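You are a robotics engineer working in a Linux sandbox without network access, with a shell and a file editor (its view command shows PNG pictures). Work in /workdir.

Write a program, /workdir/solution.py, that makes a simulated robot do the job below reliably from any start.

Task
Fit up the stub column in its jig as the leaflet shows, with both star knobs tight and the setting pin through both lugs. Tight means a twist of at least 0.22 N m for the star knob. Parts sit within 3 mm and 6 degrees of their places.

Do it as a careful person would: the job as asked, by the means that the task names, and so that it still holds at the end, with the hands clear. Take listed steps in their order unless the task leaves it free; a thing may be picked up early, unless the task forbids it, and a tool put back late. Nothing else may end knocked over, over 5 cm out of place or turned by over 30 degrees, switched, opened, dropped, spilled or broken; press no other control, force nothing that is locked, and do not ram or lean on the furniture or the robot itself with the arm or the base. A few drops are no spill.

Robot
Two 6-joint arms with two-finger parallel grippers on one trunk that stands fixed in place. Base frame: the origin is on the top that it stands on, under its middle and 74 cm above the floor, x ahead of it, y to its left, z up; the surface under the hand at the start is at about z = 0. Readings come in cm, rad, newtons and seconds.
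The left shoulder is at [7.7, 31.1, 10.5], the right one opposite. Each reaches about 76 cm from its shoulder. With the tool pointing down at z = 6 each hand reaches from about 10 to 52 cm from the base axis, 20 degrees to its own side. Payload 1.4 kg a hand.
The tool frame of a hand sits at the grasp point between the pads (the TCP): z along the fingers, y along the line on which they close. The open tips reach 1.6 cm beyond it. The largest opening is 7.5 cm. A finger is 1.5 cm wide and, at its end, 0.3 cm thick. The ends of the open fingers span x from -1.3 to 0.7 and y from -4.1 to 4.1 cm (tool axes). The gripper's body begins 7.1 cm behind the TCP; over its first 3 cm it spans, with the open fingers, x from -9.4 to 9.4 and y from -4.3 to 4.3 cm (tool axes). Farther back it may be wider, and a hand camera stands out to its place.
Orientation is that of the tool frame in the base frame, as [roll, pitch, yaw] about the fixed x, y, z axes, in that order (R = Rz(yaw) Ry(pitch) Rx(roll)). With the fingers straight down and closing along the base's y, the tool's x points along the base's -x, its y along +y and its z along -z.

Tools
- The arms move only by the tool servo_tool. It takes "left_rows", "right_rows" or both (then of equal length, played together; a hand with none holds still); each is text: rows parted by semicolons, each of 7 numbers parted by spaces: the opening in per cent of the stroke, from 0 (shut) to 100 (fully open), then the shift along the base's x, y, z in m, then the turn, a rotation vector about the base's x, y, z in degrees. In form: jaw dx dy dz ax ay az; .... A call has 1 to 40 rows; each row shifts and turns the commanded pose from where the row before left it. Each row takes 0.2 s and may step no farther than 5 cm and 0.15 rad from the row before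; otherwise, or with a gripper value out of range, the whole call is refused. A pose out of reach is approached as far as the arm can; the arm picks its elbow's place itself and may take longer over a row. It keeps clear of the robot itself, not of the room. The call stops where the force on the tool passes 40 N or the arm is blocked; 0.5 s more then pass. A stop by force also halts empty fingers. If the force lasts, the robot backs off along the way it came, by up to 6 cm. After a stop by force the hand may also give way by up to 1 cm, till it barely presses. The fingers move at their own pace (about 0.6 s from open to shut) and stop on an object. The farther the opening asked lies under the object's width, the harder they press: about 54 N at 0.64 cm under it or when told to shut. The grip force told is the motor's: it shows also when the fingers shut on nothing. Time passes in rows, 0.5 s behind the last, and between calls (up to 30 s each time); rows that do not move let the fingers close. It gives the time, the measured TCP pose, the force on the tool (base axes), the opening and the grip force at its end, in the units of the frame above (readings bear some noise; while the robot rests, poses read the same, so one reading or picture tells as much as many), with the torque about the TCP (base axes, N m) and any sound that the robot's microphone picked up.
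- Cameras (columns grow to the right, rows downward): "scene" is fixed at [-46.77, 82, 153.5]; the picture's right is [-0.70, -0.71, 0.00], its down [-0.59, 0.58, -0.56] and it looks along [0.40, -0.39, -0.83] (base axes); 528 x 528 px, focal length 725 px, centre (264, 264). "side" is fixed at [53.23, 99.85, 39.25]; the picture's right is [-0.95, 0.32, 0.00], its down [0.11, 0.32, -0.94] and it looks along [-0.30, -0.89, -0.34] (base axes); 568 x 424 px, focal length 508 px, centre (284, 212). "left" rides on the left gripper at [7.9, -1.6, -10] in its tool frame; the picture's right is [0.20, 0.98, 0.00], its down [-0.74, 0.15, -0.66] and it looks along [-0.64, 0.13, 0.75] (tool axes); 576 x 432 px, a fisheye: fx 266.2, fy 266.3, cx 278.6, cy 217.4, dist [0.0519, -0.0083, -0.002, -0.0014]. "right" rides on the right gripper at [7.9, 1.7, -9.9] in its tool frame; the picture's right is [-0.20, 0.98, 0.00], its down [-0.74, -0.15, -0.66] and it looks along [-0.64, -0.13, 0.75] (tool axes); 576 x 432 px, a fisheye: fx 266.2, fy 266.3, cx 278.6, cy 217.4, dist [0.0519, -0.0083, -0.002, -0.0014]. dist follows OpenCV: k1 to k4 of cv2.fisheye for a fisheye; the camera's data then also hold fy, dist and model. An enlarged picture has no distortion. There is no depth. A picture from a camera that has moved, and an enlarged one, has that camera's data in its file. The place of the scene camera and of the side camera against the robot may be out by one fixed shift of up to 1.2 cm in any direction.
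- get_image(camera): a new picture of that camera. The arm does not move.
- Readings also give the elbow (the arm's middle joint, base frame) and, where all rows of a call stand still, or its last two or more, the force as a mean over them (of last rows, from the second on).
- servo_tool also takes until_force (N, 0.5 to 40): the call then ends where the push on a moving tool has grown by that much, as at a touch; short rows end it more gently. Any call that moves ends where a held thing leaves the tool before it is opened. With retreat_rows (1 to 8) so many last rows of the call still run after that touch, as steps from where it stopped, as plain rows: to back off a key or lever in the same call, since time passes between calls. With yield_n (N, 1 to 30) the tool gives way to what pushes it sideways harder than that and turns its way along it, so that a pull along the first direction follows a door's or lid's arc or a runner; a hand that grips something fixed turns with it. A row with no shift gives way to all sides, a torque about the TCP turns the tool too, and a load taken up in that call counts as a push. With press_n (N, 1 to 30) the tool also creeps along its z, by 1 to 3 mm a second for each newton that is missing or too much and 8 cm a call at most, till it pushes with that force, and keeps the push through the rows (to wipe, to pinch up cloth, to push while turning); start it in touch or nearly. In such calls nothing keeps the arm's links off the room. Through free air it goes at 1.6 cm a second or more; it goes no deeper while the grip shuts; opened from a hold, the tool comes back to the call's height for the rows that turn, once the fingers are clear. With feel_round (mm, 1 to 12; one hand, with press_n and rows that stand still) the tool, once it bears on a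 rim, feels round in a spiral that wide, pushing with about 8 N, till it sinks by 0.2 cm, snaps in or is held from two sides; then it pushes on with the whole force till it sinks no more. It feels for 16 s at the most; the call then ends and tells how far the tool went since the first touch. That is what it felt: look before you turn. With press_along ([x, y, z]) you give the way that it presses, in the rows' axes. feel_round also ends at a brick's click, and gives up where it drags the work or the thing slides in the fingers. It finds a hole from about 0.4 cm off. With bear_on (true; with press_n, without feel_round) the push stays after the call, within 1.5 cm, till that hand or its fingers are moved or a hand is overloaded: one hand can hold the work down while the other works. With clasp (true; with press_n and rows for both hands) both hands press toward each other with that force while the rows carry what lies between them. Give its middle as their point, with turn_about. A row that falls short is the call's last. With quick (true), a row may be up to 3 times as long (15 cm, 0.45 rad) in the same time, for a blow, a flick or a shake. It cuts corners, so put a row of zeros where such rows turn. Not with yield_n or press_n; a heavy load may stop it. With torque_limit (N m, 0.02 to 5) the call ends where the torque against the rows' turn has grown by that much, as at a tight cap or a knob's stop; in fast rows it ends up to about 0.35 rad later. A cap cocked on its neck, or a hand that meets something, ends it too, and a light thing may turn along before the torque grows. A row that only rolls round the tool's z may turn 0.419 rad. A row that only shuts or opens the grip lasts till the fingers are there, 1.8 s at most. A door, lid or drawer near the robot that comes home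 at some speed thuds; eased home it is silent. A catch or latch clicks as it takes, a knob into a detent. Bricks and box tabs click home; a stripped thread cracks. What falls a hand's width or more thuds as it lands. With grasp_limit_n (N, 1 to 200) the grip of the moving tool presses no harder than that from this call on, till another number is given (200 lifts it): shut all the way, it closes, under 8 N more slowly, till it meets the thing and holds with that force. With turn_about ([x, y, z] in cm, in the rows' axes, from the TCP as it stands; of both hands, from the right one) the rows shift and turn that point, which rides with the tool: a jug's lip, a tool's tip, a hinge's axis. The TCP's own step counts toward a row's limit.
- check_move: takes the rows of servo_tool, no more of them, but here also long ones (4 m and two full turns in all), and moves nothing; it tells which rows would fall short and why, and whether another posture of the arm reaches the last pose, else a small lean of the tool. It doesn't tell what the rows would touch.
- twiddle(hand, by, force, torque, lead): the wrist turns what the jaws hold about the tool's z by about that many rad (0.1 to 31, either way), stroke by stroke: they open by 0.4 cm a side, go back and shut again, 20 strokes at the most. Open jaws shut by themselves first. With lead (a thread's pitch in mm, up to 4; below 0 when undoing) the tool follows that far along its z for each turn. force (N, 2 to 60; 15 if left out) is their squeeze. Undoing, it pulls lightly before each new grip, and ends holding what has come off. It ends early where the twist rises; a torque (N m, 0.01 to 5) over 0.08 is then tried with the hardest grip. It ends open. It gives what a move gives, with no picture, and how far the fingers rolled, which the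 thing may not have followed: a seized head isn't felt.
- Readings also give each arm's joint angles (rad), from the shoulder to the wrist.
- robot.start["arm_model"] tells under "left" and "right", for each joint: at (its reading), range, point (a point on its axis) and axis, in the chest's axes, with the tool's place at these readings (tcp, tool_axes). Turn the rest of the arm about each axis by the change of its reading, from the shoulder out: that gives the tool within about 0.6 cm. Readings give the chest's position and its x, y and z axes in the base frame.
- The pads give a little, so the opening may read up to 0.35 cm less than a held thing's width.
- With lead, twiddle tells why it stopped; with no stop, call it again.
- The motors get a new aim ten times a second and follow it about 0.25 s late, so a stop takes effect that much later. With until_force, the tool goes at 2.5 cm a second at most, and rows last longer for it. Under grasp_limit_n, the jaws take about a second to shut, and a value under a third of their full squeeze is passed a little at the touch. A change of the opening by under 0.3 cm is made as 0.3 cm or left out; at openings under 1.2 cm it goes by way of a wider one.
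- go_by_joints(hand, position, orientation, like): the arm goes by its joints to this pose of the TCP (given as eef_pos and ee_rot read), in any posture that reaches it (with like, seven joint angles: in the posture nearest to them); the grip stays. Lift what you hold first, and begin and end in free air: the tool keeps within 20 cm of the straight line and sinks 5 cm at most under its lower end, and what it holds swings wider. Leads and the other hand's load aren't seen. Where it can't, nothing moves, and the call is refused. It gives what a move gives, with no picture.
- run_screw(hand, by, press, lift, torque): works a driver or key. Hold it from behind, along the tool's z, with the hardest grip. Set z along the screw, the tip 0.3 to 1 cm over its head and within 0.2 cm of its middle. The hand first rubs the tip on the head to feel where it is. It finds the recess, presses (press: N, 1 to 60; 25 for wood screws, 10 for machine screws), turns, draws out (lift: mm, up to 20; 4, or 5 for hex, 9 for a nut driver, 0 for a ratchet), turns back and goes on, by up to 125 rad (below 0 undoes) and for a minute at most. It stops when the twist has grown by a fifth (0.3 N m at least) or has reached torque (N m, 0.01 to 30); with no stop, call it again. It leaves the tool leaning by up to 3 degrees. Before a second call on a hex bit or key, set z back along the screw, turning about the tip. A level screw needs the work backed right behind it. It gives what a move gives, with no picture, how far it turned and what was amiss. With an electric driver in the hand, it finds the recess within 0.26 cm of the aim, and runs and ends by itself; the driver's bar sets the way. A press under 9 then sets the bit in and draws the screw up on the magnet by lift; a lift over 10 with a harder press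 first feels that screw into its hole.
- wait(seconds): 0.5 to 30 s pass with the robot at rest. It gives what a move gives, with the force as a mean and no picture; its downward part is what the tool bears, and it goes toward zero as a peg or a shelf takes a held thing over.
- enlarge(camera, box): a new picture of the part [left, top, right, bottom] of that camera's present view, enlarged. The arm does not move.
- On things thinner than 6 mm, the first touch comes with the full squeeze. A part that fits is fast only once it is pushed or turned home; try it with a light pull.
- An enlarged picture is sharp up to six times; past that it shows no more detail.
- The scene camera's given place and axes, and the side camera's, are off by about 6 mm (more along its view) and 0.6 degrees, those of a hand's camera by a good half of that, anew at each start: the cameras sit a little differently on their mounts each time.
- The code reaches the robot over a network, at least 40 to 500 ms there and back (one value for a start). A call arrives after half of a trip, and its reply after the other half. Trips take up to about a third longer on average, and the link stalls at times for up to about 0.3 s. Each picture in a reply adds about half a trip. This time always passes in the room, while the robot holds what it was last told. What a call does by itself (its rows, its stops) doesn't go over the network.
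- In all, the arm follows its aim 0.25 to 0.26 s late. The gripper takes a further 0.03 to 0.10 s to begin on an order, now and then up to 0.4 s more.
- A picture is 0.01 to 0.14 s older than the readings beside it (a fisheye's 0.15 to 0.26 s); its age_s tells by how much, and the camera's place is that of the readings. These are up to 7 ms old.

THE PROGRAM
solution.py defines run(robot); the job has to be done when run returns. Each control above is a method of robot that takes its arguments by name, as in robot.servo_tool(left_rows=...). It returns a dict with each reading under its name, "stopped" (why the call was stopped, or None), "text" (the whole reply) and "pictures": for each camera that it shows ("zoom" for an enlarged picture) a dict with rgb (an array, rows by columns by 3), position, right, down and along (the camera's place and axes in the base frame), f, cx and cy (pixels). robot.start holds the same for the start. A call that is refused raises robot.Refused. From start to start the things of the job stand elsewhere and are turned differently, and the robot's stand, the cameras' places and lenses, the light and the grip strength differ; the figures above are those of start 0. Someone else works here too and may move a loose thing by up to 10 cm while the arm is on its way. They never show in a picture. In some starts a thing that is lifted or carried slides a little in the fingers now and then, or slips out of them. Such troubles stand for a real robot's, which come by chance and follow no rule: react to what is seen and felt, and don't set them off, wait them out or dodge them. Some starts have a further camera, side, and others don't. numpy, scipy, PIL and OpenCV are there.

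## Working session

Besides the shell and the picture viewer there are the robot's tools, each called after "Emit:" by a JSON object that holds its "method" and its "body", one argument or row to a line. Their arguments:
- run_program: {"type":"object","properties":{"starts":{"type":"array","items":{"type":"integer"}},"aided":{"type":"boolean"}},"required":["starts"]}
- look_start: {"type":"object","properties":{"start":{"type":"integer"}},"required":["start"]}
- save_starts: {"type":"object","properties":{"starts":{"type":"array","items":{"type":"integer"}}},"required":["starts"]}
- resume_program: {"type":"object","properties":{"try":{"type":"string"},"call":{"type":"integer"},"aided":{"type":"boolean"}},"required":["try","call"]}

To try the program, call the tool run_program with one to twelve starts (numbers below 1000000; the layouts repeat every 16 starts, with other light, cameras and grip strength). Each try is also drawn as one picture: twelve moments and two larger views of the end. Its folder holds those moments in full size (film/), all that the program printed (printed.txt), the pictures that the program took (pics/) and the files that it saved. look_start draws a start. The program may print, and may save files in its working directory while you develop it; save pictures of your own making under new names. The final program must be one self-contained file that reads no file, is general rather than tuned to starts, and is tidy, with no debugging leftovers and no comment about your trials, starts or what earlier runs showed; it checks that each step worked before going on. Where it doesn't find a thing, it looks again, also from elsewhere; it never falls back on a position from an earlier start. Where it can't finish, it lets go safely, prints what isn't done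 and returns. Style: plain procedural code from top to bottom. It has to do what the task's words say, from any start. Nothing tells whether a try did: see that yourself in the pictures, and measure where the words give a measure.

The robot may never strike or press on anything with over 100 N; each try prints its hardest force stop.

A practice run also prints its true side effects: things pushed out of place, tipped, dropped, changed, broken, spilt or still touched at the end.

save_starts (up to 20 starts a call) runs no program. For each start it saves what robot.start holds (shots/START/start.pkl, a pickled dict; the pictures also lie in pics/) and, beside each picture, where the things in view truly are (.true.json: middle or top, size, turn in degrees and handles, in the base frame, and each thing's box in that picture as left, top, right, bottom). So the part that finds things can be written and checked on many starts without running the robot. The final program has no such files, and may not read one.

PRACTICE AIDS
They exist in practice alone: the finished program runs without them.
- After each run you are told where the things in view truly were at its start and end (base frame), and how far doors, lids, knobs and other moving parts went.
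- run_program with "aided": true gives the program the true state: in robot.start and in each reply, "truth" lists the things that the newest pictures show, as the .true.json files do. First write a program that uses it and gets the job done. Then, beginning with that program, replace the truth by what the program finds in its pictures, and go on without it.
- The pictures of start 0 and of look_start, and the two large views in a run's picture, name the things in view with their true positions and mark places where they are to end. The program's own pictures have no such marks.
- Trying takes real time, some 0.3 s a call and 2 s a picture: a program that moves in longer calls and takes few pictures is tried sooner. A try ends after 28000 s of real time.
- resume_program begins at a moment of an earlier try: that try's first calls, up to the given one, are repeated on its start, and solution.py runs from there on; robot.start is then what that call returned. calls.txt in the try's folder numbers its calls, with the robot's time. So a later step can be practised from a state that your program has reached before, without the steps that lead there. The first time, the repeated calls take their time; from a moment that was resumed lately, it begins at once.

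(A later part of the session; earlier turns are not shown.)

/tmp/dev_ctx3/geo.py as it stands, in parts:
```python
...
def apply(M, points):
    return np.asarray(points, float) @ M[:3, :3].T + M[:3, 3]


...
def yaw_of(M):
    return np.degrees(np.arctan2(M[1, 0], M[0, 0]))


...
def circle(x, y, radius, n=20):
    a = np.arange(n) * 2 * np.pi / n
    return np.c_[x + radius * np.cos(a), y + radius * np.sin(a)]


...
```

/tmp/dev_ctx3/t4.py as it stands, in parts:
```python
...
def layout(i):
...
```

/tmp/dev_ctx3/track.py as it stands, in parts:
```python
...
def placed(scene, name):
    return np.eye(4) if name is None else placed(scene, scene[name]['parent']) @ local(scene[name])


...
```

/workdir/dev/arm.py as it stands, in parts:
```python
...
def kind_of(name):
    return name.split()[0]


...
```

```bash
cd /workdir/dev; cat find.py plan.py
```

```text
from see import *

# ---------------------------------------------------------------- finding things on the bench

CELL = 0.4
GROUND = np.stack(np.meshgrid(np.arange(-4, 100, CELL), np.arange(-75, 95, CELL)), -1)

# What rides on the two trays, in their frames.
LOADS = {'rest': {'sole': shift(0, -5.25, 2), 'head': shift(0, 7.75, 2)},
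         'holder': {**{f'gusset {k + 1}': flat(-4.25, 7.5 - 5 * k, 2, 180) for k in range(4)},
                    **{f'lug {k + 1}': shift(4.25, 7.5 - 5 * k, 2) for k in range(2)}, 'pin': shift(4.25, -5.5, 3.43)}}

# How a thing shows from above: its colour, at which heights, where, and the turn after which it looks the same.
SIGNS = {'jig': ('grey', [2], [oblong(0, 0, 19, 30)], 180),
         'leaflet': ('grey', [0.3], [oblong(1.2, 0, 2, 42)], 150),
         'rest': ('grey', [2.6], [oblong(0, -5.25, 13, 13), oblong(0, 7.75, 9.4, 5.6)], 360),
         'holder': ('brass', [3.45], [oblong(4.25, -5.5, 8.4, 1.2)], 360),
         'post': ('red', [1.5, 5, 8.5], [oblong(0, 0, 5, 5)], 90),
         'strap': ('black', [0.8], [oblong(0, 0, 7, 2.4)], 180),
         'knob': ('red', [2], [circle(0, 0, 1.8)], 7.5)}


def colour_maps(cell, seen):
    """Sorts a picture's pixels by how they differ from the bench's wood; 'clear' leaves out the gripper."""
    if 'colours' not in seen:
        picture, mount = seen['picture'], cell[seen['hand']]['mount']
        height, width = picture['rgb'].shape[:2]
        clear = in_picture(picture, np.stack(np.meshgrid(np.arange(width), np.arange(height)), -1)).astype(np.uint8)
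        for triangle in joined([fingers_mesh(seen['opening'], 0.15), PALM])['triangles']:
            rim = np.linspace(triangle, np.roll(triangle, -1, 0), 6).transpose(1, 0, 2).reshape(-1, 3)
            cv2.fillPoly(clear, [project(picture, apply(inverse(mount), rim)).astype(np.int32)], 0)
        r, g, b = np.log(cv2.GaussianBlur(picture['rgb'].astype(np.float32), (0, 0), 0.8) + 6).transpose(2, 0, 1)
        values = np.stack([r - g, g - b, g], -1)
        likely = (clear > 0) & (values[..., 1] > 0.2) & (values[..., 0] < 0.6) & (values[..., 2] > 4.1)
        red, yellow, light = (values - np.median(values[likely if likely.any() else clear > 0], 0)).transpose(2, 0, 1)
        grey = np.clip((-yellow - red - 0.2) / 0.2, 0, 1)
        maps = {'clear': clear, 'grey': grey, 'black': grey * np.clip((-light - 0.2) / 0.3, 0, 1),
                'wood': (np.abs(red) < 0.15) & (np.abs(yellow) < 0.15), 'red': np.clip((red - 0.25) / 0.2, 0, 1),
                'brass': np.clip((yellow - 0.3) / 0.3, 0, 1) * (red < 0.5)}
        seen['colours'] = {colour: shown.astype(np.float16) for colour, shown in maps.items()}
    return seen['colours']


def plan_view(cell, views, colour, level):
    """The bench from above at one height: 1 where the views show the colour, -1 where not, 0 where unseen."""
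    total, weight = 0, 1e-7
    for seen in views:
        P = apply(inverse(tool_of(cell, seen) @ cell[seen['hand']]['mount']), np.dstack([GROUND, np.full(GROUND.shape[:2], level)]))
        pixels = (project(seen['picture'], P) - 0.5).astype(np.float32)
        shown, clear = (cv2.remap(colour_maps(cell, seen)[key].astype(np.float32), pixels, None, cv2.INTER_LINEAR) for key in (colour, 'clear'))
        trust = clear * (P[..., 2] > 0) / np.linalg.norm(P, axis=2) ** 3
        total, weight = total + trust * (2 * shown - 1), weight + trust
    return (total / weight).astype(np.float32)


def bench_top(cell):
    """Which cells of the ground lie on the bench: the hull of its largest stretch of wood."""
    wood = cv2.morphologyEx((plan_view(cell, cell['views'], 'wood', 0) > 0.3).astype(np.uint8), cv2.MORPH_OPEN, np.ones((7, 7)))
    patches = [c for c in cv2.findContours(wood, cv2.RETR_EXTERNAL, cv2.CHAIN_APPROX_SIMPLE)[0] if cv2.contourArea(c) > 2000]
    if not patches:
        return np.ones_like(wood)
    return cv2.fillConvexPoly(np.zeros_like(wood), cv2.convexHull(np.vstack(patches)), 1)


def taken(cell, without=()):
    """Which cells of the ground lie under the robot's stand or a known thing."""
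    mask = np.zeros(GROUND.shape[:2], np.uint8)
    for back, half in zip(*obstacles(dict(cell, unseen=[]), without=without)):
        corners = apply(inverse(back), np.array(list(itertools.product(BOTH, repeat=3))) * (half + 0.3))
        cv2.fillConvexPoly(mask, cv2.convexHull(((corners[:, :2] - GROUND[0, 0]) / CELL).round().astype(np.int32)), 1)
    return mask > 0


def candidates(cell, views, kind, count, without=()):
    """The poses at which the plan view is most like the thing's sign, each with its score."""
    colour, levels, patches, period = SIGNS[kind]
    plan = np.min([plan_view(cell, views, colour, level) for level in levels], 0)
    plan[taken(cell, without)] = -0.5
    half = int(np.abs(np.vstack(patches)).max() * 1.3 / CELL) + 6
    yaws, scores = np.arange(0, period, 3 if half > 40 else 7.5) - period // 2, []
    for yaw in yaws:
        inside = np.zeros((2 * half + 1, 2 * half + 1), np.uint8)
        for patch in patches:
            cv2.fillPoly(inside, [np.round((patch @ turn('z', yaw)[:2, :2].T / CELL + half) * 16).astype(np.int32)], 1, shift=4)
        ring = cv2.dilate(inside, cv2.getStructuringElement(cv2.MORPH_ELLIPSE, (9, 9))) - inside
        if kind == 'leaflet':
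            back, aside = ((np.indices(inside.shape).T - half) @ turn('z', yaw)[:2, :2] * CELL).T.transpose(0, 2, 1)
            ring = ring * (back < 1.5) * np.where(np.abs(aside) > 21, 8, 1)
        scores.append(cv2.filter2D(plan, -1, (inside / inside.sum() - ring / ring.sum()).astype(np.float32) / 2))
    scores, found = np.array(scores) * cv2.erode(cell['bench'], np.ones((9, 9)), borderValue=0), []
    for _ in range(count):
        k, row, column = np.unravel_index(scores.argmax(), scores.shape)
        found.append((flat(*GROUND[row, column], 0, yaws[k]), scores[k, row, column]))
        alike = np.abs(wrap(yaws - yaws[k], period)) < 91
        scores[alike, max(row - 8, 0):row + 9, max(column - 8, 0):column + 9] = -1
    return found


def scene_of(cell, hand, tool, opening, things, unsure):
    """The things, with the hand at a pose about as unsure as given, its fingers and its camera."""
    scene = {name: dict(n, u=np.zeros(6)) for name, n in things.items()}
    scene[hand] = node(None, tool, root=unsure)
    scene['fingers'] = node(hand, np.eye(4), joined([fingers_mesh(opening, 0.05), PALM]), traced=False)
    scene['camera'] = node(hand, cell[hand]['mount'])
    return scene


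def calibrate_joints(cell, jig):
    """Finds the joints' offsets and the jig's pose from all the views that show the jig."""
    sightings = []
    for seen in cell['views']:
        hand = seen['hand']
        if 'on jig' not in seen:
            scene = scene_of(cell, hand, tool_of(cell, seen), seen['opening'], {'jig': node(None, jig, MESH['jig'])}, doubt(1, 1, 0.6, 3, 3, 3))
            seen['on jig'] = None
            if len(outline(scene, seen['picture'], 'camera', 5)['own']) > 130:
                search(scene, hand, seen['picture'], 'camera')
                fit(scene, [(seen['picture'], 'camera')], (6, 4, 3, 2))
                note('jig view', hand, share(scene['jig']), scene['jig']['expected'])
                if share(scene['jig']) > 0.45:
                    spread = 4 * scene[hand]['covariance'] + doubt(0.07, 0.07, 0.07, 0.15, 0.15, 0.15) ** 2
                    seen['on jig'] = inverse(jig) @ placed(scene, hand), np.linalg.inv(np.linalg.cholesky(spread))
        if seen['on jig']:
            sightings.append((hand, seen['joints'], *seen['on jig']))

    def arms(x):
        """The readings are true where a hand starts, so the offsets go with a shift of the arm's foot."""
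        for hand, part in zip(SIDE, x[3:].reshape(2, 9)):
            offsets, q = np.radians(part[:6]), cell[hand]['first joints']
            ends = links(DRAWN[hand], np.array([q, q + offsets]))[-1][:, :3, 3]
            yield hand, dict(cell[hand], offsets=offsets, foot=DRAWN[hand]['foot'] + ends[0] - ends[1] + part[6:])

    def misses(x):
        arm, M = dict(arms(x)), jig @ flat(x[0], x[1], 0, x[2])
        rows = [weight @ to_twist(inverse(M @ tool) @ links(arm[hand], q + arm[hand]['offsets'])[-1]) for hand, q, tool, weight in sightings]
        return np.concatenate(rows + [x / np.r_[5, 5, 5, np.tile([0.35, 0.8, 2, 4, 1.2, 2.5, 0.12, 0.12, 0.2], 2)]])

    x = least_squares(misses, np.zeros(21), loss='soft_l1').x
    cell.update(arms(x))
    note('offsets', x[3:], 'rms', np.sqrt(np.mean(misses(x) ** 2)), 'jig', (jig @ flat(x[0], x[1], 0, x[2]))[:2, 3], yaw_of(jig) + x[2])
    return jig @ flat(x[0], x[1], 0, x[2]), {hand: sum(s[0] == hand for s in sightings) for hand in SIDE}


def group(name, M):
    """The nodes of a thing at a pose, with what it bears."""
    nodes = {name: node(None, M, MESH[kind_of(name)])}
    return nodes | {part: node(name, at, MESH[kind_of(part)]) for part, at in LOADS.get(name, {}).items()}


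def confirm(cell, views, name, M):
    """Fits a candidate to the two views that show most of it; gives its pose and the share of its edges found."""
    scenes = []
    for seen in views:
        scene = scene_of(cell, seen['hand'], tool_of(cell, seen), seen['opening'], group(name, M), doubt(0.2, 0.2, 0.2, 0.3, 0.3, 0.3))
        scenes.append((len(outline(scene, seen['picture'], 'camera', 3)['own']), scene, seen['picture']))
    results = [(M, 0.0)]
    for count, scene, picture in sorted(scenes, key=lambda entry: -entry[0])[:2]:
        if count > 15:
            scene[name]['root'] = doubt(0.8, 0.8, yaw={'knob': 20, 'post': 25, 'strap': 6}.get(kind_of(name), 2.5))
            search(scene, name, picture, 'camera', count=500)
            fit(scene, [(picture, 'camera')], (4, 3, 2), 3)
            nodes = [scene[part] for part in group(name, M)]
            results.append((placed(scene, name), sum(n['matched'] for n in nodes) / max(sum(n['expected'] for n in nodes), 15)))
    return max(results, key=lambda result: result[1])


def locate(cell, name, views):
    """Enters a thing among the known ones if the views show it; tells whether they do."""
    found = []
    for M, score in candidates(cell, views, kind_of(name), 3):
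        if score > 0.35:
            M, edges = confirm(cell, views, name, M)
            found += [(score * edges, M)] if edges > 0.4 else []
    note('locate', name, [(round(float(s), 2), M[:2, 3]) for s, M in found])
    if found:
        cell['things'].update(group(name, max(found, key=lambda entry: entry[0])[1]))
    return bool(found)


def survey(cell):
    """Calibrates both arms on the jig and finds every thing on the bench."""
    for hand in SIDE:
        glide(cell, hand, shift(-2, 0, 5) @ tool_now(cell, hand) @ turn('y', -12), 2)
        park(cell, hand)
    for spots in ([(32, 14), (32, -4)], [(40, 30), (40, -25)], [(22, 0), (22, 10)]):
        for hand, spot in zip(SIDE, spots):
            view(cell, hand, (*spot, 0), 36)
            calibrate_mount(cell, hand)
            park(cell, hand)
        cell['bench'] = bench_top(cell)
        jig, score = candidates(cell, cell['views'], 'jig', 1)[0]
        if score > 0.55:
            break
    else:
        raise Trouble('the jig was not found')
    for hand, spots in zip(SIDE, ([(24, 48), (46, 52), (62, 40)], [(24, -14), (46, -22), (34, -42)])):
        for roll, distance in ((1.4, 30), (0.0, 26), (-1.2, 30), (0.0, 38)):
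            view(cell, hand, jig[:3, 3] + (0, 4 * SIDE[hand], 2), distance, roll * SIDE[hand])
        for spot in spots:
            view(cell, hand, (*spot, 0), 36)
        calibrate_mount(cell, hand)
        park(cell, hand)
    jig, counts = calibrate_joints(cell, jig)
    if min(counts.values()) < 2:
        raise Trouble('the arms could not be calibrated on the jig')
    cell['things'].update(group('jig', jig))
    missing = ['rest', 'holder', 'leaflet', 'post', 'strap 1', 'strap 2', 'knob 1', 'knob 2']
    for spots in ([], [(30, 70), (50, 0)], [(12, 50), (12, -8)], [(50, 25), (58, -35)], [(15, 18), (15, -50)], [(60, 65), (35, 5)]):
        for hand, spot in zip(SIDE, spots):
            view(cell, hand, (*spot, 0), 33)
            park(cell, hand)
        cell['bench'] = bench_top(cell)
        missing = [name for name in missing if not locate(cell, name, cell['views'])]
        if not missing:
            cell['unseen'] = []
            return
    raise Trouble('not found: ' + ', '.join(missing))
from find import *

# ---------------------------------------------------------------- choosing hands and grips

def grip(x, y, z, heading, lean, width, spare, cost):
    """A way to hold a thing: the middle of the fingers' ends in the thing's frame, and the hand's slant."""
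    return {'tool': aimed((x, y, z), heading, lean) @ shift(z=-1.6), 'lean': lean, 'width': width,
            'opening': min(width + 2 * spare, STROKE), 'cost': cost}


def sine(degrees):
    return np.sin(np.radians(degrees))


GRIPS = {
    'sole': [grip(-0.3 + 0.5 * sine(a), side * 4.525, 0.05 + 0.4 * sine(a), 0, a, 3.95, 0.8, a / 8) for a in (0, 10, 20, 30) for side in BOTH],
    'head': [grip(-0.4 + 1.2 * sine(a), 0, -0.45 + 0.4 * sine(a), 0, a, 5.6, 0.7, a / 30) for a in (0, 12, 24, 36, 45)],
    'strap': [grip(-0.4 + sine(a), 0, 0.15 + 0.4 * sine(a), 0, a, 2.4, 0.7, a / 30) for a in (0, 12, 24, 34, 42)]
    + [grip(0, -0.4 + sine(a), 0.15 + 0.4 * sine(a), 90, a, 7.0, 0.3, 5 + a / 30) for a in (20, 34, 42)],
    'knob': [grip(0.9 * sine(a), 0, 0.5, 0, a, 3.3, 0.95, a / 30) for a in (0, 12, 24, 36, 44)],
    'post': [grip(x, 0, z, 0, a, 5.0, 1.0, abs(a - 15) / 30) for x, z, a in
             ((-0.6, 6.8, 0), (0, 6.8, 15), (0.6, 6.8, 30), (1.1, 6.8, 45), (1.3, 7.0, 60), (0.2, 7.6, 76), (-0.8, 7.8, 80))],
    'gusset': [grip(-0.85, 0, 2.7, 180, a, 0.6, 0.6, abs(a - 45) / 15) for a in (38, 45, 54)]
    + [grip(-0.6, 0, 3.2, 0, a, 0.6, 0.6, 1 - a / 15) for a in (0, -10)],
    'lug': [grip(-0.5 + 1.8 * sine(a), 0, 1.6 + 0.6 * sine(a), 0, a, 0.6, 0.5, a / 45) for a in (0, 15, 30, 45, 58)],
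    'pin': [grip(x, 0, -0.55, 0, a, 1.2, 0.5, abs(a - 45) / 20) for x, a in ((-3.6, 32), (-3.4, 45), (-3.3, 56))]
    + [grip(-3.25, 0, -0.6, 180, 0, 1.2, 0.5, 1.5)]}
GRIPS['post'] += [dict(g, tool=turn('z', 90) @ g['tool']) for g in GRIPS['post']]

# The turns that leave a thing looking the same.
ALIKE = {kind: [turn('z', a) for a in range(0, 360, step)] for kind, step in
         {'sole': 90, 'head': 180, 'strap': 180, 'knob': 60, 'post': 180, 'gusset': 360, 'lug': 180}.items()}
ALIKE['pin'] = [turn('xz', (roll, a)) for a in (0, 180) for roll in (0, -15, 15, -30, 30, -45, 45, -60, 60)]
LIFT = {'sole': 3.5, 'head': 3, 'strap': 3.5, 'knob': 3.5, 'post': 4.5, 'gusset': 4.5, 'lug': 3.5, 'pin': 3}


def station(parent, at, **marks):
    return {'parent': parent, 'at': at, **marks}


def where(cell, place):
    return placed(cell['things'], place['parent']) @ place['at']


def above(kind, place, M, height):
    """The pose from which a thing comes down to M at a station; a gusset keeps off the post."""
    return shift(z=height) @ M @ shift(0.15 * height * (kind == 'gusset' and place['parent'] == 'sole'))


def stances(kind, place, M):
    """The poses that a thing at M passes through at a station: the lowest first, the one to travel to second."""
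    if place.get('threaded'):
        return [M, shift(z=0.5) @ M @ shift(-8)]
    return [M, above(kind, place, M, LIFT[kind])] + [M @ turn('z', -a) for a in (70, 135) if place.get('screwed')]


def ways_at(cell, name, place, hands=SIDE, grips=None):
    """For each hand and grip that can serve a station: the cost, and the best of the thing's like poses there."""
    kind, ways = kind_of(name), {}
    for hand in hands:
        blocks = obstacles(cell, without=[name])
        for k, g in enumerate(grips or GRIPS[kind]):
            tries = []
            for alike in ALIKE[kind]:
                tools = [M @ g['tool'] for M in stances(kind, place, where(cell, place) @ alike)]
                q = [joints_for(cell[hand], tool) for tool in tools]
                room, askew = min(leeway(angles) for angles in q), abs(tools[0][2, 1])
                if room > 0.04 and (askew < 0.1 or place.get('threaded')) and not (place.get('screwed') and g['lean']):
                    cost = g['cost'] / 2 + 0.12 / room + 0.2 / q[0][2] ** 2 + 0.4 * abs(q[0][4]) + 0.2 * abs(q[0][5]) + askew
                    tries.append((cost, q, tools, alike))
            for cost, q, tools, alike in sorted(tries, key=lambda entry: entry[0])[:4]:
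                q = np.vstack([np.linspace(*q[:2], 12)[[1, 4, 7, 11]], *q[2:]])
                gap = clearance(cell, hand, q, hand_balls(hand, g['opening']), blocks).min()
                if gap > 0.1 and cost + 0.3 / gap < ways.get((hand, k), (np.inf,))[0]:
                    ways[hand, k] = cost + 0.3 / gap, alike
    return ways


def cheapest(here, there):
    """The cost of the best single carry between two stations, and its hand and grip."""
    return min(((here[key][0] + there[key][0], key) for key in here if key in there), default=(np.inf, None))


def free_spots(cell, name, goal):
    """Stations on the bare bench, the handiest first."""
    room = cv2.distanceTransform((cell['bench'] * ~taken(cell, [name])).astype(np.uint8), cv2.DIST_L2, 5) * CELL
    spots = GROUND[::9, ::9][room[::9, ::9] > 4.5]
    reach = np.linalg.norm(spots[:, None] - [(6, 30), (6, -30)], axis=2)
    spots = spots[(reach.min(1) > 18) & (reach.min(1) < 44)]
    ends = [where(cell, place)[:2, 3] for place in (cell['things'][name], goal)]
    spots = sorted(spots, key=lambda spot: 0.3 * np.linalg.norm(spot - ends[0]) + np.linalg.norm(spot - ends[1]))
    period = 360 // len(ALIKE[kind_of(name)])
    return [station(None, flat(*spot, 0, yaw)) for spot in spots[:60:2] for yaw in range(0, period, 45)]


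def choose(cell, name, goal, stops=None):
    """The first carry of the best way to the goal: its cost, hand, grip, pose at the start, station and pose there."""
    here, there = ways_at(cell, name, cell['things'][name]), ways_at(cell, name, goal)
    best, key = cheapest(here, there)
    place, ways = goal, there
    if best > 7 and here and there:
        for count, stop in enumerate(free_spots(cell, name, goal) if stops is None else stops):
            via = ways_at(cell, name, stop)
            (first, first_key), (second, _) = cheapest(here, via), cheapest(via, there)
            if first + second < best and second < cheapest(here, there)[0] - 1:
                best, key, place, ways = first + second, first_key, stop, via
            if best < 8 + count / 4:
                break
    if key is None:
        return {'cost': np.inf}
    return {'cost': best, 'hand': key[0], 'grip': GRIPS[kind_of(name)][key[1]], 'from': here[key][1], 'place': place, 'to': ways[key][1]}


GOALS = {'sole': [station('jig', shift(z=2))],
         'strap': [station('jig', flat(a * 4.5, a * 9, 2.6, 90)) for a in BOTH],
         'knob': [station('jig', shift(a * 4.5, a * 9, 3.6), screwed=True) for a in BOTH],
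         'post': [station('sole', turn('z', 90))],
         'gusset': [station('sole', turn('z', a) @ shift(4.5, 0, 0.6)) for a in range(0, 360, 90)],
         'head': [station('post', shift(z=10))],
         'lug': [station('head', shift(0, a * 1.6, 0.6)) for a in BOTH],
         'pin': [station('head', flat(0, 0, 3.2, 90), threaded=True)]}
```

```bash
cd /workdir/dev; cat handle.py devtools.py t4.py; cat L G S
```

```text
from plan import *

# ---------------------------------------------------------------- close looks

LOOSE = doubt(0.6, 0.6, yaw=3)
SEATED = doubt(0.04, 0.04, 0.01, 0.3, 0.3, 0.6)
UNSEATED = doubt(0.2, 0.2, 0.2, 3, 3, 3)
GRIPPED = doubt(0.06, 0.04, 0.06, 0.7, 1, 0.7)
SLIPPED = doubt(0.5, 0.05, 0.5, 2, 10, 2)


def in_own_frame(at, root):
    """A doubt about the parent's origin and axes, as it is in the frame of a child at that pose."""
    back = at[:3, :3].T
    return np.block([[back, back @ np.cross(at[:3, 3], np.eye(3))], [np.zeros((3, 3)), back]]) @ root


def corners_of(things, name):
    return apply(placed(things, name), things[name]['mesh']['edges'][:, 0])


def attach(things, name, parent):
    things[name]['at'] = inverse(placed(things, parent)) @ placed(things, name)
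    things[name]['parent'] = parent


def turn_tabs(scene, picture):
    """Turns the post by a right angle if its tabs show better that way."""
    poses, scores = [local(scene['post']) @ turn('z', a) for a in (0, 90)], []
    for M in poses:
        seen = outline(dict(scene, post=dict(scene['post'], at=M, root=None)), picture, 'camera', 3)
        rows = (seen['owner'] == 'post') & (seen['own'][:, 2] > 10.1)
        offsets, strengths = edges_near(picture, seen['pixels'][rows], seen['normals'][rows], 3) if rows.any() else np.zeros((2, 1, 1))
        scores.append((strengths * np.exp(-0.25 * offsets ** 2)).max(1).mean())
    note('post tabs', np.array(scores))
    scene['post'].update(at=poses[int(scores[1] > scores[0] + 0.05)], u=np.zeros(6))


def look(cell, hand, focus, points=None, unsure=None, rough=False):
    """Fits the things near a hand, and the hand itself, to new pictures; gives the share of the focus's edges found.
    An enlarged picture is added round the points, if there are any."""
    things, arm, tool = cell['things'], cell[hand], tool_now(cell, hand)
    tops = {name: lineage(things, name)[-1] for name in things if name not in SIDE and name != 'leaflet'}
    anchor, near = tops[focus], {}
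    for name, top in tops.items():
        if top in (hand, anchor) or top not in SIDE and np.linalg.norm(things[top]['at'][:2, 3] - tool[:2, 3]) < 22:
            near[name] = dict(things[name], root=LOOSE if top == name != 'jig' else None)
    held = [name for name in near if tops[name] == hand]
    scene = scene_of(cell, hand, tool, cell['now'][hand + '_grip_width'], near, doubt(0.3, 0.3, 0.3, 0.7, 0.7, 0.7))
    views = [(wide_picture(cell, hand), 'camera')]
    if rough and anchor != hand:
        lost = hand if anchor == 'jig' else anchor
        scene[lost]['root'] = doubt(0.8, 0.8, 0.4, 1, 1, 1.5) if lost == hand else doubt(1.2, 1.2, yaw=12 if kind_of(lost) == 'knob' else 4)
        search(scene, lost, *views[0], count=800)
    fit(scene, views, (7, 4))
    for name in near:
        if tops[name] != name:
            scene[name]['root'] = in_own_frame(near[name]['at'], GRIPPED) if name in held else (unsure or {}).get(name, SEATED)
    fit(scene, views, (3, 2))
    if points is not None:
        views.append((close_picture(cell, hand, apply(inverse(placed(scene, 'camera')), points)), 'camera'))
        fit(scene, views, (5, 3, 2), 6)
        if focus == anchor == 'post':
            turn_tabs(scene, views[1][0])
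    for name in held:
        if scene[name]['expected'] > 40 and share(scene[name]) < 0.5:
            second = {key: dict(n) for key, n in scene.items()}
            second[name].update(root=in_own_frame(near[name]['at'], SLIPPED), u=np.zeros(6))
            search(second, name, *views[0], count=800)
            fit(second, views, (5, 3, 2), 6)
            note('SLIP?', share(scene[name]), share(second[name]))
            scene = second if share(second[name]) > share(scene[name]) + 0.1 else scene
    note('look', snap(scene, views, focus), focus, ' '.join(f"{n[:3]}{n[-1]}={share(scene[n]):.2f}/{scene[n]['expected']:.0f}" for n in near if n in (focus, anchor, *held)),
         'hand', np.array(step_between(tool, placed(scene, hand))) * (1, 1, 1, 57.3, 57.3, 57.3))
    found = [name for name in near if share(scene[name]) > 0.35]
    if any(tops[name] == anchor != hand for name in found):
        arm['drift'] = np.eye(4)
        arm['drift'] = from_twist(step_between(tool_now(cell, hand), placed(scene, hand)))
        things[hand]['at'] = placed(scene, hand)
    for name in near:
        if name in found or any(tops[part] == name for part in found):
            if name == focus or name in held:
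                note('   moved', name, to_twist(inverse(things[name]['at']) @ local(scene[name])) * (1, 1, 1, 57.3, 57.3, 57.3))
            things[name]['at'] = local(scene[name])
    return share(scene[focus if scene[focus]['expected'] > 25 or anchor == hand else anchor])


# ---------------------------------------------------------------- picking up

def pick(cell, name, plan):
    """Takes a thing by the planned grip and lifts it clear."""
    things, hand, g, kind = cell['things'], plan['hand'], plan['grip'], kind_of(name)

    def tool(height):
        return above(kind, things[name], placed(things, name), height) @ g['tool']

    note('PICK', name, hand, 'lean', g['lean'], 'cost', plan['cost'], 't', cell['now']['time'])
    things[name]['at'] = things[name]['at'] @ plan['from']
    park(cell, other(hand))
    cell[hand]['jaw'] = g['opening']
    hovers = [joints_for(cell[hand], tool(LIFT[kind] + more)) for more in (2, 1, 0)]
    travel(cell, hand, next((q for q in hovers if leeway(q) > 0.05), hovers[-1]))
    for height, within in ((LIFT[kind], 0.2), (0, 0.12), (0, 0.12)):
        found = look(cell, hand, name, corners_of(things, name), rough=height > 0)
        far, turned = miss(cell, hand, tool(height))
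        note('  miss', far, turned)
        if found < 0.35 or far > 6 or turned > 25:
            raise Trouble(f'the {name} is not where it was')
        if far > within or turned > 1.5:
            if far > 0.8:
                glide(cell, hand, tool(height))
            settle(cell, hand, tool(height), within)
    width = open_to(cell, hand, 0)
    note('  shut', width)
    if abs(width - g['width']) > 0.3:
        raise Trouble(f'the {name} was not gripped')
    look(cell, hand, name, corners_of(things, name), {name: doubt(0.05, 0.1, 0.02, 1, 0.5, 1.5)})
    clear = tool(LIFT[kind] + 0.5)[:3, 3] - tool(0)[:3, 3]
    attach(things, name, hand)
    clear = pose(clear) @ tool_now(cell, hand)
    rise(cell, hand, 1.2, 5)
    glide(cell, hand, clear, 0.7)
    if look(cell, hand, name, corners_of(things, name)) < 0.35:
        raise Trouble(f'the {name} was not lifted')


# ---------------------------------------------------------------- setting down
# For each kind: how far over its place it first meets something, the level of its lowest edge, and its tilts.

MEETS = {'sole': 1.7, 'strap': 2.0, 'knob': 1.05, 'post': 0.6, 'gusset': 0.56, 'head': 0.6, 'lug': 0.56}
TILTS = {'post': (0.0, 2.5, 2.5, 1.5, 1.5), 'gusset': (-0.56, 0.9, 0.3, 4, 3), 'head': (0.0, 2.5, 1.0, 3, 2), 'lug': (-0.56, 1.1, 0.3, 4, 3)}
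SIGHT = {'sole': (5.5, 5.5, 2.5), 'strap': (3.5, 1.5, 3), 'knob': (2.2, 2.2, 3.5), 'post': (5, 5, 3), 'gusset': (3, 2.5, 4),
         'head': (4.7, 2.8, 1.5), 'lug': (3, 2.5, 4), 'pin': (5, 2.5, 2)}


def goal_of(cell, plan):
    return where(cell, plan['place']) @ plan['to']


def off_goal(cell, name, plan):
    """The twist from the planned pose to the held thing."""
    return to_twist(inverse(goal_of(cell, plan)) @ placed(cell['things'], name))


def holding_at(cell, name, plan, M):
    """The tool pose that holds the thing at M from its planned pose."""
    return goal_of(cell, plan) @ M @ inverse(cell['things'][name]['at'])


def look_at_place(cell, name, plan, rough=False):
    x, y, z = SIGHT[kind_of(name)]
    points = apply(goal_of(cell, plan), list(itertools.product((-x, x), (-y, y), (-0.5, z))))
    base = plan['place']['parent']
    if look(cell, plan['hand'], base or name, None if rough else points, rough=rough) < 0.3:
        raise Trouble(f'the {base or name} was not seen')


def line_up(cell, name, plan, M, within, point=(0, 0, 0)):
    """Brings the held thing, by sight, to M from its planned pose."""
    hand, things = plan['hand'], cell['things']
    if miss(cell, hand, holding_at(cell, name, plan, M))[0] > 0.8:
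        glide(cell, hand, holding_at(cell, name, plan, M), 0.7)
    for _ in range(4):
        settle(cell, hand, holding_at(cell, name, plan, M), 0.7 * within, apply(things[name]['at'], point))
        look_at_place(cell, name, plan)
        far, turned = miss(cell, hand, holding_at(cell, name, plan, M), apply(things[name]['at'], point))
        note('  lined', far, turned, off_goal(cell, name, plan) * (1, 1, 1, 57.3, 57.3, 57.3))
        if far < within and turned < 0.9:
            return


def lead(cell, name, plan, keys, level=0.0):
    """Leads the held thing through poses, each x, y, z, roll and pitch about a point at that level."""
    keys = np.array(keys, float)
    path = np.vstack([np.linspace(a, b, 4 + int(2 * np.abs(b - a)[:3].max()), endpoint=False) for a, b in zip(keys, keys[1:])] + [keys[-1]])
    return sweep(cell, plan['hand'], [holding_at(cell, name, plan, tilted(key, level)) for key in path])


def tilted(key, level):
    return shift(*key[:3]) @ shift(z=level) @ turn('xy', key[3:]) @ shift(z=-level)


def seat(cell, name, plan, attempt):
    """One try at setting the held thing into its place. A close fit goes in tilted: its lowest corner is set
    inside the hole and drawn into the hole's corner, and the thing is righted as it sinks."""
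    kind, hand = kind_of(name), plan['hand']
    meets = MEETS[kind] if plan['place']['parent'] else 0.0
    if kind in TILTS and meets:
        level, length, width, roll, pitch = TILTS[kind]
        a, b = 1 if kind == 'gusset' else (-1) ** (attempt // 2), (-1) ** attempt
        x, y, dip = -0.1 * a, -0.13 * b, length * sine(pitch) + width * sine(roll)
        keys = [(x, y, meets + dip + 0.25, -roll * b, pitch * a), (x, y, meets + dip - 0.3, -roll * b, pitch * a),
                (0.45 * a, 0.5 * b, meets + dip - 0.5, -roll * b, pitch * a), (0.05 * a, 0.05 * b, -0.3, 0, 0)]
    else:
        level, keys = 0.0, [(0, 0, meets + 0.3, 0, 0), (0, 0, -0.3, 0, 0)]
    line_up(cell, name, plan, tilted(keys[0], level), 0.12 if meets else 0.3, (0, 0, level))
    lead(cell, name, plan, keys, level)
    note('  seat', attempt, off_goal(cell, name, plan) * (1, 1, 1, 57.3, 57.3, 57.3), cell['now'][hand + '_wrist_force'])
    depth = 0.3
    if off_goal(cell, name, plan)[2] > 0.15:
        depth = 0.7
        lead(cell, name, plan, [(0, 0, -0.3, 0, 0)] + [(0.35 * a, 0.35 * b, -0.6, b, -a) for a, b in ((1, 0), (0, 1), (-1, 0), (0, -1))] + [(0, 0, -0.7, 0, 0)], level)
    look_at_place(cell, name, plan)
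    height = off_goal(cell, name, plan)[2]
    note('  seat seen', off_goal(cell, name, plan) * (1, 1, 1, 57.3, 57.3, 57.3))
    rise(cell, hand, depth - 0.15 if height < 0.22 else depth + meets + 0.5)
    return height < 0.22


def let_go(cell, name, plan):
    """Opens the fingers, draws the hand away and tells whether the thing is seen in its place."""
    things, hand, kind, place = cell['things'], plan['hand'], kind_of(name), plan['place']
    M = goal_of(cell, plan)
    away = above(kind, place, M, LIFT[kind] + 0.7) @ inverse(things[name]['at'])
    open_to(cell, hand, plan['grip']['opening'])
    things[name].update(parent=place['parent'], at=place['at'] @ plan['to'])
    glide(cell, hand, away, 0.7)
    return in_place(cell, hand, name, place['at'] @ plan['to'])


def in_place(cell, hand, name, at):
    things = cell['things']
    found = look(cell, hand, name, corners_of(things, name), {name: UNSEATED})
    off = to_twist(inverse(at) @ things[name]['at'])
    note('IN PLACE', name, found, off * (1, 1, 1, 57.3, 57.3, 57.3))
    return found > 0.4 and np.linalg.norm(off[:3]) < 0.3 and np.linalg.norm(off[3:]) < 0.1


def carry(cell, name, plan):
    """Takes the held thing through free air to just short of its place."""
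    hand, kind, M = plan['hand'], kind_of(name), goal_of(cell, plan)
    back = inverse(cell['things'][name]['at'])
    hovers = [joints_for(cell[hand], shift(z=more) @ stances(kind, plan['place'], M)[1] @ back) for more in (1.5, 0.7, 0)]
    travel(cell, hand, next((q for q in hovers if leeway(q) > 0.05), hovers[-1]))
    look_at_place(cell, name, plan, rough=True)


def set_down(cell, name, plan):
    if not any(seat(cell, name, plan, attempt) for attempt in range(10)):
        raise Trouble(f'the {name} did not go into its place')
    return let_go(cell, name, plan)


# ---------------------------------------------------------------- the knobs

def twist(cell, hand, axis, degrees, **options):
    """Turns the tool clockwise, as seen from above, about an upright axis through this point."""
    tool, about = tool_now(cell, hand), pose(axis)
    return sweep(cell, hand, [about @ turn('z', -a) @ inverse(about) @ tool for a in degrees * eased(int(abs(degrees) / 5) + 3)], **options)


def start_thread(cell, name, plan):
    """Sets the knob on its stud and turns it under a light push until a pull no longer lifts it."""
    hand, axis = plan['hand'], goal_of(cell, plan)[:3, 3]
    for _ in range(6):
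        line_up(cell, name, plan, shift(z=MEETS['knob'] + 0.3), 0.1)
        rise(cell, hand, -1.1)
        twist(cell, hand, axis, 120)
        low = tool_now(cell, hand)[2, 3]
        rise(cell, hand, 1.5)
        note('  thread', off_goal(cell, name, plan), tool_now(cell, hand)[2, 3] - low)
        if tool_now(cell, hand)[2, 3] - low < 0.35:
            rise(cell, hand, -0.8)
            return
        rise(cell, hand, 0.8)
        twist(cell, hand, axis, -120)
    raise Trouble(f'the {name} did not take its thread')


def screw_down(cell, name, plan):
    """Runs the knob down its stud stroke by stroke and tightens it."""
    things, hand, g = cell['things'], plan['hand'], plan['grip']
    start = goal_of(cell, plan)
    axis, blocks = start[:3, 3], obstacles(cell, hand, [name])
    further = [joints_for(cell[hand], start @ turn('z', -a) @ g['tool']) for a in (160, 195)]
    roomy = min(map(leeway, further)) > 0.04 and clearance(cell, hand, np.array(further), hand_balls(hand, STROKE), blocks).min() > 0.8
    stroke = 180 if roomy else 120
    start_thread(cell, name, plan)
    for _ in range(30):
        attach(things, name, 'jig')
        knob = placed(things, name)
        things[name]['at'] = inverse(placed(things, 'jig')) @ flat(*axis[:2], knob[2, 3], yaw_of(start) + wrap(yaw_of(knob) - yaw_of(start), 60))
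        open_to(cell, hand, STROKE)
        twist(cell, hand, axis, wrap(yaw_of(tool_now(cell, hand)) - yaw_of(placed(things, name) @ g['tool']) + 90) - 90)
        settle(cell, hand, placed(things, name) @ g['tool'], 0.3)
        if look(cell, hand, name, unsure={name: doubt(0.03, 0.03, 0.15, 0.3, 0.3, 6)}, rough=True) < 0.35:
            raise Trouble(f'the {name} is not on its stud')
        height = placed(things, name)[2, 3] - axis[2]
        settle(cell, hand, placed(things, name) @ g['tool'], 0.15)
        width = open_to(cell, hand, 0)
        attach(things, name, hand)
        stopped = twist(cell, hand, axis, stroke, torque_limit=0.3)
        note('  stroke', stroke, height, width, cell['now'][hand + '_moment'], stopped)
        if stopped and height < 0.3 and tighten(cell, hand, axis):
            break
    else:
        raise Trouble(f'the {name} did not come tight')
    attach(things, name, 'jig')
    at = things[name]['at'] = flat(*plan['place']['at'][:3, 3], yaw_of(things[name]['at']))
    open_to(cell, hand, STROKE)
    glide(cell, hand, shift(z=LIFT['knob'] + 0.5) @ tool_now(cell, hand))
    return in_place(cell, hand, name, at)


def tighten(cell, hand, axis):
    """Turns on by small steps until the twist is about twice the one asked; tells whether it got there."""
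    for _ in range(8):
        twist(cell, hand, axis, 3)
        note('  torque', cell['now'][hand + '_moment'][2], yaw_of(tool_now(cell, hand)))
        if cell['now'][hand + '_moment'][2] > 0.52:
            twist(cell, hand, axis, -1.5)
            return True
    return False


# ---------------------------------------------------------------- the pin

def thread_pin(cell, name, plan):
    """Leads the pin through both lugs, with a look after each step."""
    line_up(cell, name, plan, shift(-6.9), 0.1, (4, 0, 0))
    for reach in (-5.6, -4.4, -3.3, -2.0, -0.8, 0.0, 0.0):
        glide(cell, plan['hand'], holding_at(cell, name, plan, shift(reach)), 0.4)
        look_at_place(cell, name, plan)
        note('  pin', reach, off_goal(cell, name, plan) * (1, 1, 1, 57.3, 57.3, 57.3))
    return let_go(cell, name, plan)


# ---------------------------------------------------------------- the job

def inspect(cell, name):
    """Looks at a thing from near by, with the nearer hand."""
    target = placed(cell['things'], name)[:3, 3]
    hand = min(SIDE, key=lambda hand: abs(target[1] - 30 * SIDE[hand]))
    park(cell, other(hand))
    view(cell, hand, target + (0, 0, 8 * (name == 'post')), 22)
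    return look(cell, hand, name, corners_of(cell['things'], name), rough=True)


def bring(cell, name, goal, stops):
    for _ in range(4):
        plan = choose(cell, name, goal, stops)
        if plan['cost'] == np.inf:
            raise Trouble(f'no hand can bring the {name} to its place')
        pick(cell, name, plan)
        carry(cell, name, plan)
        cell['plan'] = plan, name
        checkpoint(cell, 'carried ' + name)
        place = plan['place']
        done = (screw_down if place.get('screwed') else thread_pin if place.get('threaded') else set_down)(cell, name, plan)
        note('DONE' if done else 'NOT DONE', name, 't', cell['now']['time'])
        if place is goal:
            return


def fit_up(cell):
    for kind, goals in GOALS.items():
        goals = [goal for k, goal in enumerate(goals) if (kind, k) not in cell['done'].values()]
        while goals:
            names = [name for name in cell['things'] if kind_of(name) == kind and name not in cell['done']]
            if kind == 'post':
                inspect(cell, 'post')
            direct = [] if kind in ('gusset', 'lug', 'pin') else None
            costs = [{name: choose(cell, name, goal, direct)['cost'] for name in names} for goal in goals]
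            k = int(np.argmax([min(cost.values()) for cost in costs]))
            goal, costs = goals.pop(k), costs[k]
            stops = goals if kind == 'gusset' else direct
            if min(costs.values()) == np.inf:
                costs = {name: choose(cell, name, goal, stops)['cost'] for name in names}
            name = min(costs, key=costs.get)
            bring(cell, name, goal, stops)
            cell['done'][name] = kind, [g is goal for g in GOALS[kind]].index(True)
            checkpoint(cell, name)
# dev only: call counting, checkpoints, overlays
import pickle, copy, os, glob, cv2, numpy as np
class Counted:
    def __init__(self, robot, calls=0):
        self._r, self.calls, self.start, self.Refused = robot, calls, robot.start, robot.Refused
    def __getattr__(self, name):
        f = getattr(self._r, name)
        def call(**kw):
            self.calls += 1
            return f(**kw)
        return call
def slim(picture):
    return {k: v for k, v in picture.items() if k not in ('gradients', 'maps')}
def checkpoint(cell, label):
    c = {k: v for k, v in cell.items() if k != 'robot'}
    c['views'] = [dict({k: v for k, v in s.items() if k != 'colours'}, picture=slim(s['picture'])) for s in cell['views']]
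    c['now'] = {k: v for k, v in cell['now'].items() if k != 'pictures'}
    c['calls'] = cell['robot'].calls
    pickle.dump(c, open(f'cell_{label}.pkl'.replace(' ', ''), 'wb'))
    with open('log.txt', 'a') as f: print('== checkpoint', label, 'call', c['calls'], 'time', cell['now']['time'], file=f)
def restore(robot, path):
    cell = pickle.load(open(path, 'rb'))
    cell['robot'] = Counted(robot, cell['calls'])
    from parts import MESH
    for n, t in cell['things'].items():
        if t['mesh'] is not None: t['mesh'] = MESH[n.split()[0]]
    return cell
from plan import *
import json,glob,sys
JP={0:(32.5,14.6),1:(32.8,-1.5),2:(31.6,23.4),3:(33.8,24),4:(26.2,5.5),5:(32.1,16.1),6:(30.4,4.2),7:(31.4,4.8),8:(31.6,15),9:(31.6,15.6),10:(33.6,5),11:(34.8,26),12:(31,-5.8),13:(39.8,15.6),14:(33.6,14.8),15:(31.8,14.4)}
def layout(i):
    class R: start=pickle.load(open(f'/workdir/shots/{i}/start.pkl','rb'))
    cell=new_cell(R); cell['unseen']=[]; cell['bench']=((GROUND[...,0]>0)&(GROUND[...,0]<70)&(abs(GROUND[...,1])<55)).astype(np.uint8)
    th={}
    for f in glob.glob(f'/workdir/shots/{i}/pics/*.true.json'):
        for t in json.load(open(f))['things']: th[(t['name'],tuple(t['centre']))]=t
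    L=lambda n:[flat(*t['centre'][:2],0,t['yaw']) for t in th.values() if t['name']==n]
    T=cell['things']; J=flat(*JP[i],0,-45 if i==13 else 0); T.update(group('jig',J))
    T.update(group('rest',L('plate rest')[0]))
    T.update(group('holder',L('setting pin')[0]@turn('z',90)@shift(-4.25,5.5)))
    T.update(group('leaflet',flat(43,-13,0,-6) if i==12 else J@shift(22,0)))
    T.update(group('post',L('square post')[0]))
    for k in(0,1): T.update(group(f'strap {k+1}',L('clamp strap')[k])); T.update(group(f'knob {k+1}',L('star knob')[k]))
    return cell
if __name__=='__main__':
  for i in (map(int,sys.argv[1:]) if sys.argv[1:] else range(16)):
    cell=layout(i); T=cell['things']; out=[]; t0=time.time()
    for kind,goals in GOALS.items():
        names=[n for n in T if kind_of(n)==kind]; goals=list(goals)
        while goals:
            plans=[min(((choose(cell,n,g,[] if kind in('gusset','lug','pin') else None),n) for n in names),key=lambda e:e[0]['cost']) for g in goals]
            k=int(np.argmax([p['cost'] for p,n in plans])); goal=goals.pop(k); p,n=plans[k]
            if kind=='gusset' and p['cost']>7: p,n=min(((choose(cell,n,goal,goals),n) for n in names),key=lambda e:e[0]['cost'])
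            names.remove(n); s=''
            for leg in range(3):
                if p['cost']==np.inf: s+='FAIL'; break
                s+=f"{p['hand'][0]}{p['grip']['lean']}({p['cost']:.0f})"
                if p['place'] is goal: break
                T[n].update(p['place']); s+='>'; p=choose(cell,n,goal,goals if kind=='gusset' else None)
            T[n].update(parent=goal['parent'],at=goal['at']); out.append(kind[:2]+':'+s)
    print(i,' '.join(out),f'{time.time()-t0:.0f}s',flush=True)
#!/bin/bash
d=$(ls -d /workdir/runs/* | tail -1); echo $d; cut -c1-${1:-230} $d/log.txt
#!/bin/bash
# G run [n]: brief log
grep -v "moved\|^look\|  miss\|  shut\|lined\|jig view\|^mount\|checkpoint\|^  File\|^    \|^$" /workdir/runs/$1/log.txt | tail -${2:-200} | cut -c1-${3:-130}
#!/usr/bin/env python
# S run:k run:wk ... (run sticks) -> /tmp/a.png ; tiles 432 px, 4 a row
import sys,glob,cv2,numpy as np
d=sorted(glob.glob('/workdir/runs/*'))[-1]; ims=[]
for k in sys.argv[1:]:
    if ':' in k: r,k=k.split(':'); d=sorted(glob.glob('/workdir/runs/*start'+r) or glob.glob('/workdir/runs/'+r+'*'))[-1]
    fs=sorted(glob.glob(d+'/snaps/*.jpg')); n=int(k.lstrip('w')); im=cv2.imread(fs[n-1 if n>0 else n])
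    im=im[:,:576] if k[0]=='w' else im[:,-576:]
    ims.append(cv2.resize(cv2.dilate(im,np.ones((1,1))),(460,460),interpolation=cv2.INTER_AREA))
while len(ims)>3 and len(ims)%3: ims.append(0*ims[0])
im=np.vstack([np.hstack(ims[i:i+3]) for i in range(0,len(ims),3)])
cv2.imwrite('/tmp/a.png',(255*(im/255.)**0.75).astype(np.uint8))
```

View /workdir/start0/pics/000_scene.png

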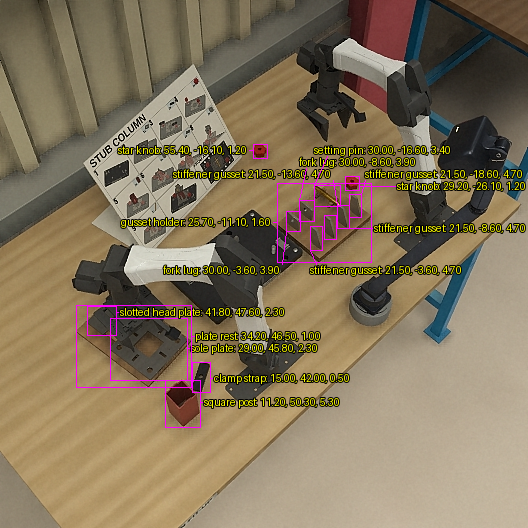

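```bash
cd /workdir; ls runs | tail -12; ls runs/027_start105 | head -50; cd dev; timeout 550 python t4.py 0 1 4
```

```text
024_start8
025_start8
026_start100
026_start101
026_start110
026_start99
027_start100
027_start101
027_start105
027_start110
027_start111
027_start99
calls.txt
cell_carriedgusset1.pkl
cell_carriedgusset2.pkl
cell_carriedgusset3.pkl
cell_carriedgusset4.pkl
cell_carriedhead.pkl
cell_carriedknob1.pkl
cell_carriedknob2.pkl
cell_carriedlug1.pkl
cell_carriedlug2.pkl
cell_carriedpin.pkl
cell_carriedpost.pkl
cell_carriedsole.pkl
cell_carriedstrap1.pkl
cell_carriedstrap2.pkl
cell_gusset1.pkl
cell_gusset2.pkl
cell_gusset3.pkl
cell_gusset4.pkl
cell_head.pkl
cell_knob1.pkl
cell_knob2.pkl
cell_lug1.pkl
cell_lug2.pkl
cell_pin.pkl
cell_post.pkl
cell_sole.pkl
cell_strap1.pkl
cell_strap2.pkl
cell_survey.pkl
film
film.png
log.txt
pics
printed.txt
snaps
solution.py
0 so:l0(2) st:l24(4) st:l24(3) kn:r0(4)>l0(2) kn:r24(6)>r0(3) po:l15(1) gu:l0(4) gu:r38(3) gu:l45(2) gu:l45(2) he:l12(3) lu:r45(3) lu:r45(3) pi:l45(2) 4s
1 so:l0(2) st:r0(2) st:l0(2) kn:r0(4)>l0(2) kn:r0(3) po:l45(2) gu:FAIL gu:r45(4)>l45(2) gu:FAIL gu:FAIL he:l24(3) lu:r30(2) lu:r30(2) pi:r45(2) 3s
4 so:l0(2) st:l0(2) st:l0(3) kn:l0(2) kn:r0(2) po:l15(1) gu:r45(8)>l0(6) gu:r45(5)>l45(3) gu:r45(2) gu:r45(2) he:l12(3) lu:r30(2) lu:r30(2) pi:FAIL 3s
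```

```bash
cd /workdir/dev; cat > drawl.py <<'E'
from t4 import *
ims=[]
for i in range(16):
    cell=layout(i); T=cell['things']; im=np.full((330,480,3),255,np.uint8); S=3.4
    px=lambda P:np.c_[260-S*P[:,1],320-S*(P[:,0]+10)].astype(np.int32)
    for n,t in T.items():
        if t['mesh'] is None: continue
        M=placed(T,n)
        for e in t['mesh']['edges']:
            p=px(apply(M,e)); cv2.line(im,tuple(p[0]),tuple(p[1]),{'post':(0,0,255),'knob':(0,0,255),'pin':(0,160,200),'leaflet':(200,200,200)}.get(kind_of(n),(60,60,60)),1)
    for s in BOTH:
        c=px(np.array([[6,30*s,0.]]))[0]; cv2.circle(im,tuple(c),int(5.5*S),(255,0,0),1); cv2.circle(im,tuple(c),int(44*S),(255,200,200),1)
    cv2.putText(im,str(i),(5,20),0,.7,(0,0,0),2); ims.append(im)
    f=lambda n:'%s(%.0f,%.0f,%.0f)'%(n[:2],*placed(T,n)[:2,3],yaw_of(placed(T,n)))
    print(i,*[f(n) for n in ('jig','rest','holder','post','strap 1','strap 2','knob 1','knob 2')])
cv2.imwrite('/tmp/a.png',np.vstack([np.hstack(ims[i:i+4]) for i in range(0,16,4)]))
E
python drawl.py
```

```text
0 ji(32,15,0) re(34,46,-82) ho(26,-11,0) po(11,50,179) st(15,42,122) st(55,45,66) kn(29,-26,-121) kn(55,-16,-68)
1 ji(33,-2,0) re(35,24,-89) ho(30,-29,10) po(59,42,-131) st(16,9,-14) st(18,36,-118) kn(52,-37,91) kn(50,-27,109)
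2 ji(32,23,0) re(38,51,-95) ho(29,-5,-33) po(18,61,-122) st(45,77,-50) st(8,50,149) kn(49,17,-28) kn(59,-4,134)
3 ji(34,24,0) re(40,53,-90) ho(22,-6,21) po(47,73,-36) st(49,36,29) st(21,64,6) kn(38,7,161) kn(50,5,136)
4 ji(26,6,0) re(30,30,-85) ho(35,-25,8) po(29,44,-44) st(50,47,-68) st(12,48,-131) kn(41,4,-150) kn(21,-23,69)
5 ji(32,16,0) re(23,42,-85) ho(34,-17,-1) po(45,21,-70) st(47,37,76) st(55,46,70) kn(20,-15,-88) kn(46,-11,132)
6 ji(30,4,0) re(39,30,-88) ho(23,-25,22) po(44,48,-53) st(13,15,-102) st(36,56,86) kn(46,-15,-12) kn(47,4,120)
7 ji(31,5,0) re(38,33,-70) ho(25,-25,15) po(51,50,-132) st(21,50,-145) st(14,35,-77) kn(44,8,17) kn(15,-5,-131)
8 ji(32,15,0) re(38,40,-93) ho(27,-14,-15) po(14,48,-38) st(23,62,-65) st(44,56,30) kn(47,5,-92) kn(55,-23,-156)
9 ji(32,16,0) re(39,42,-82) ho(27,-15,-16) po(40,64,-56) st(30,60,87) st(11,50,-157) kn(18,3,118) kn(51,-19,-126)
10 ji(34,5,0) re(29,34,-113) ho(35,-23,30) po(48,30,12) st(28,54,-100) st(42,59,-51) kn(10,4,174) kn(17,-26,119)
11 ji(35,26,0) re(36,50,-88) ho(22,-6,36) po(58,59,50) st(9,58,9) st(12,50,79) kn(48,20,-158) kn(40,-9,56)
12 ji(31,-6,0) re(37,21,-85) ho(29,-31,0) po(38,44,-4) st(16,19,129) st(23,46,76) kn(15,-3,-141) kn(42,-52,39)
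13 ji(40,16,-45) re(55,42,-129) ho(26,-6,-36) po(82,40,68) st(69,52,57) st(47,58,51) kn(34,-26,91) kn(50,1,117)
14 ji(34,15,0) re(29,42,-100) ho(34,-17,13) po(55,54,-72) st(8,52,-23) st(33,60,2) kn(49,11,-117) kn(57,-13,175)
15 ji(32,14,0) re(32,40,-90) ho(38,-16,-30) po(57,53,-98) st(11,48,-112) st(33,65,-115) kn(45,12,75) kn(19,-15,102)
```

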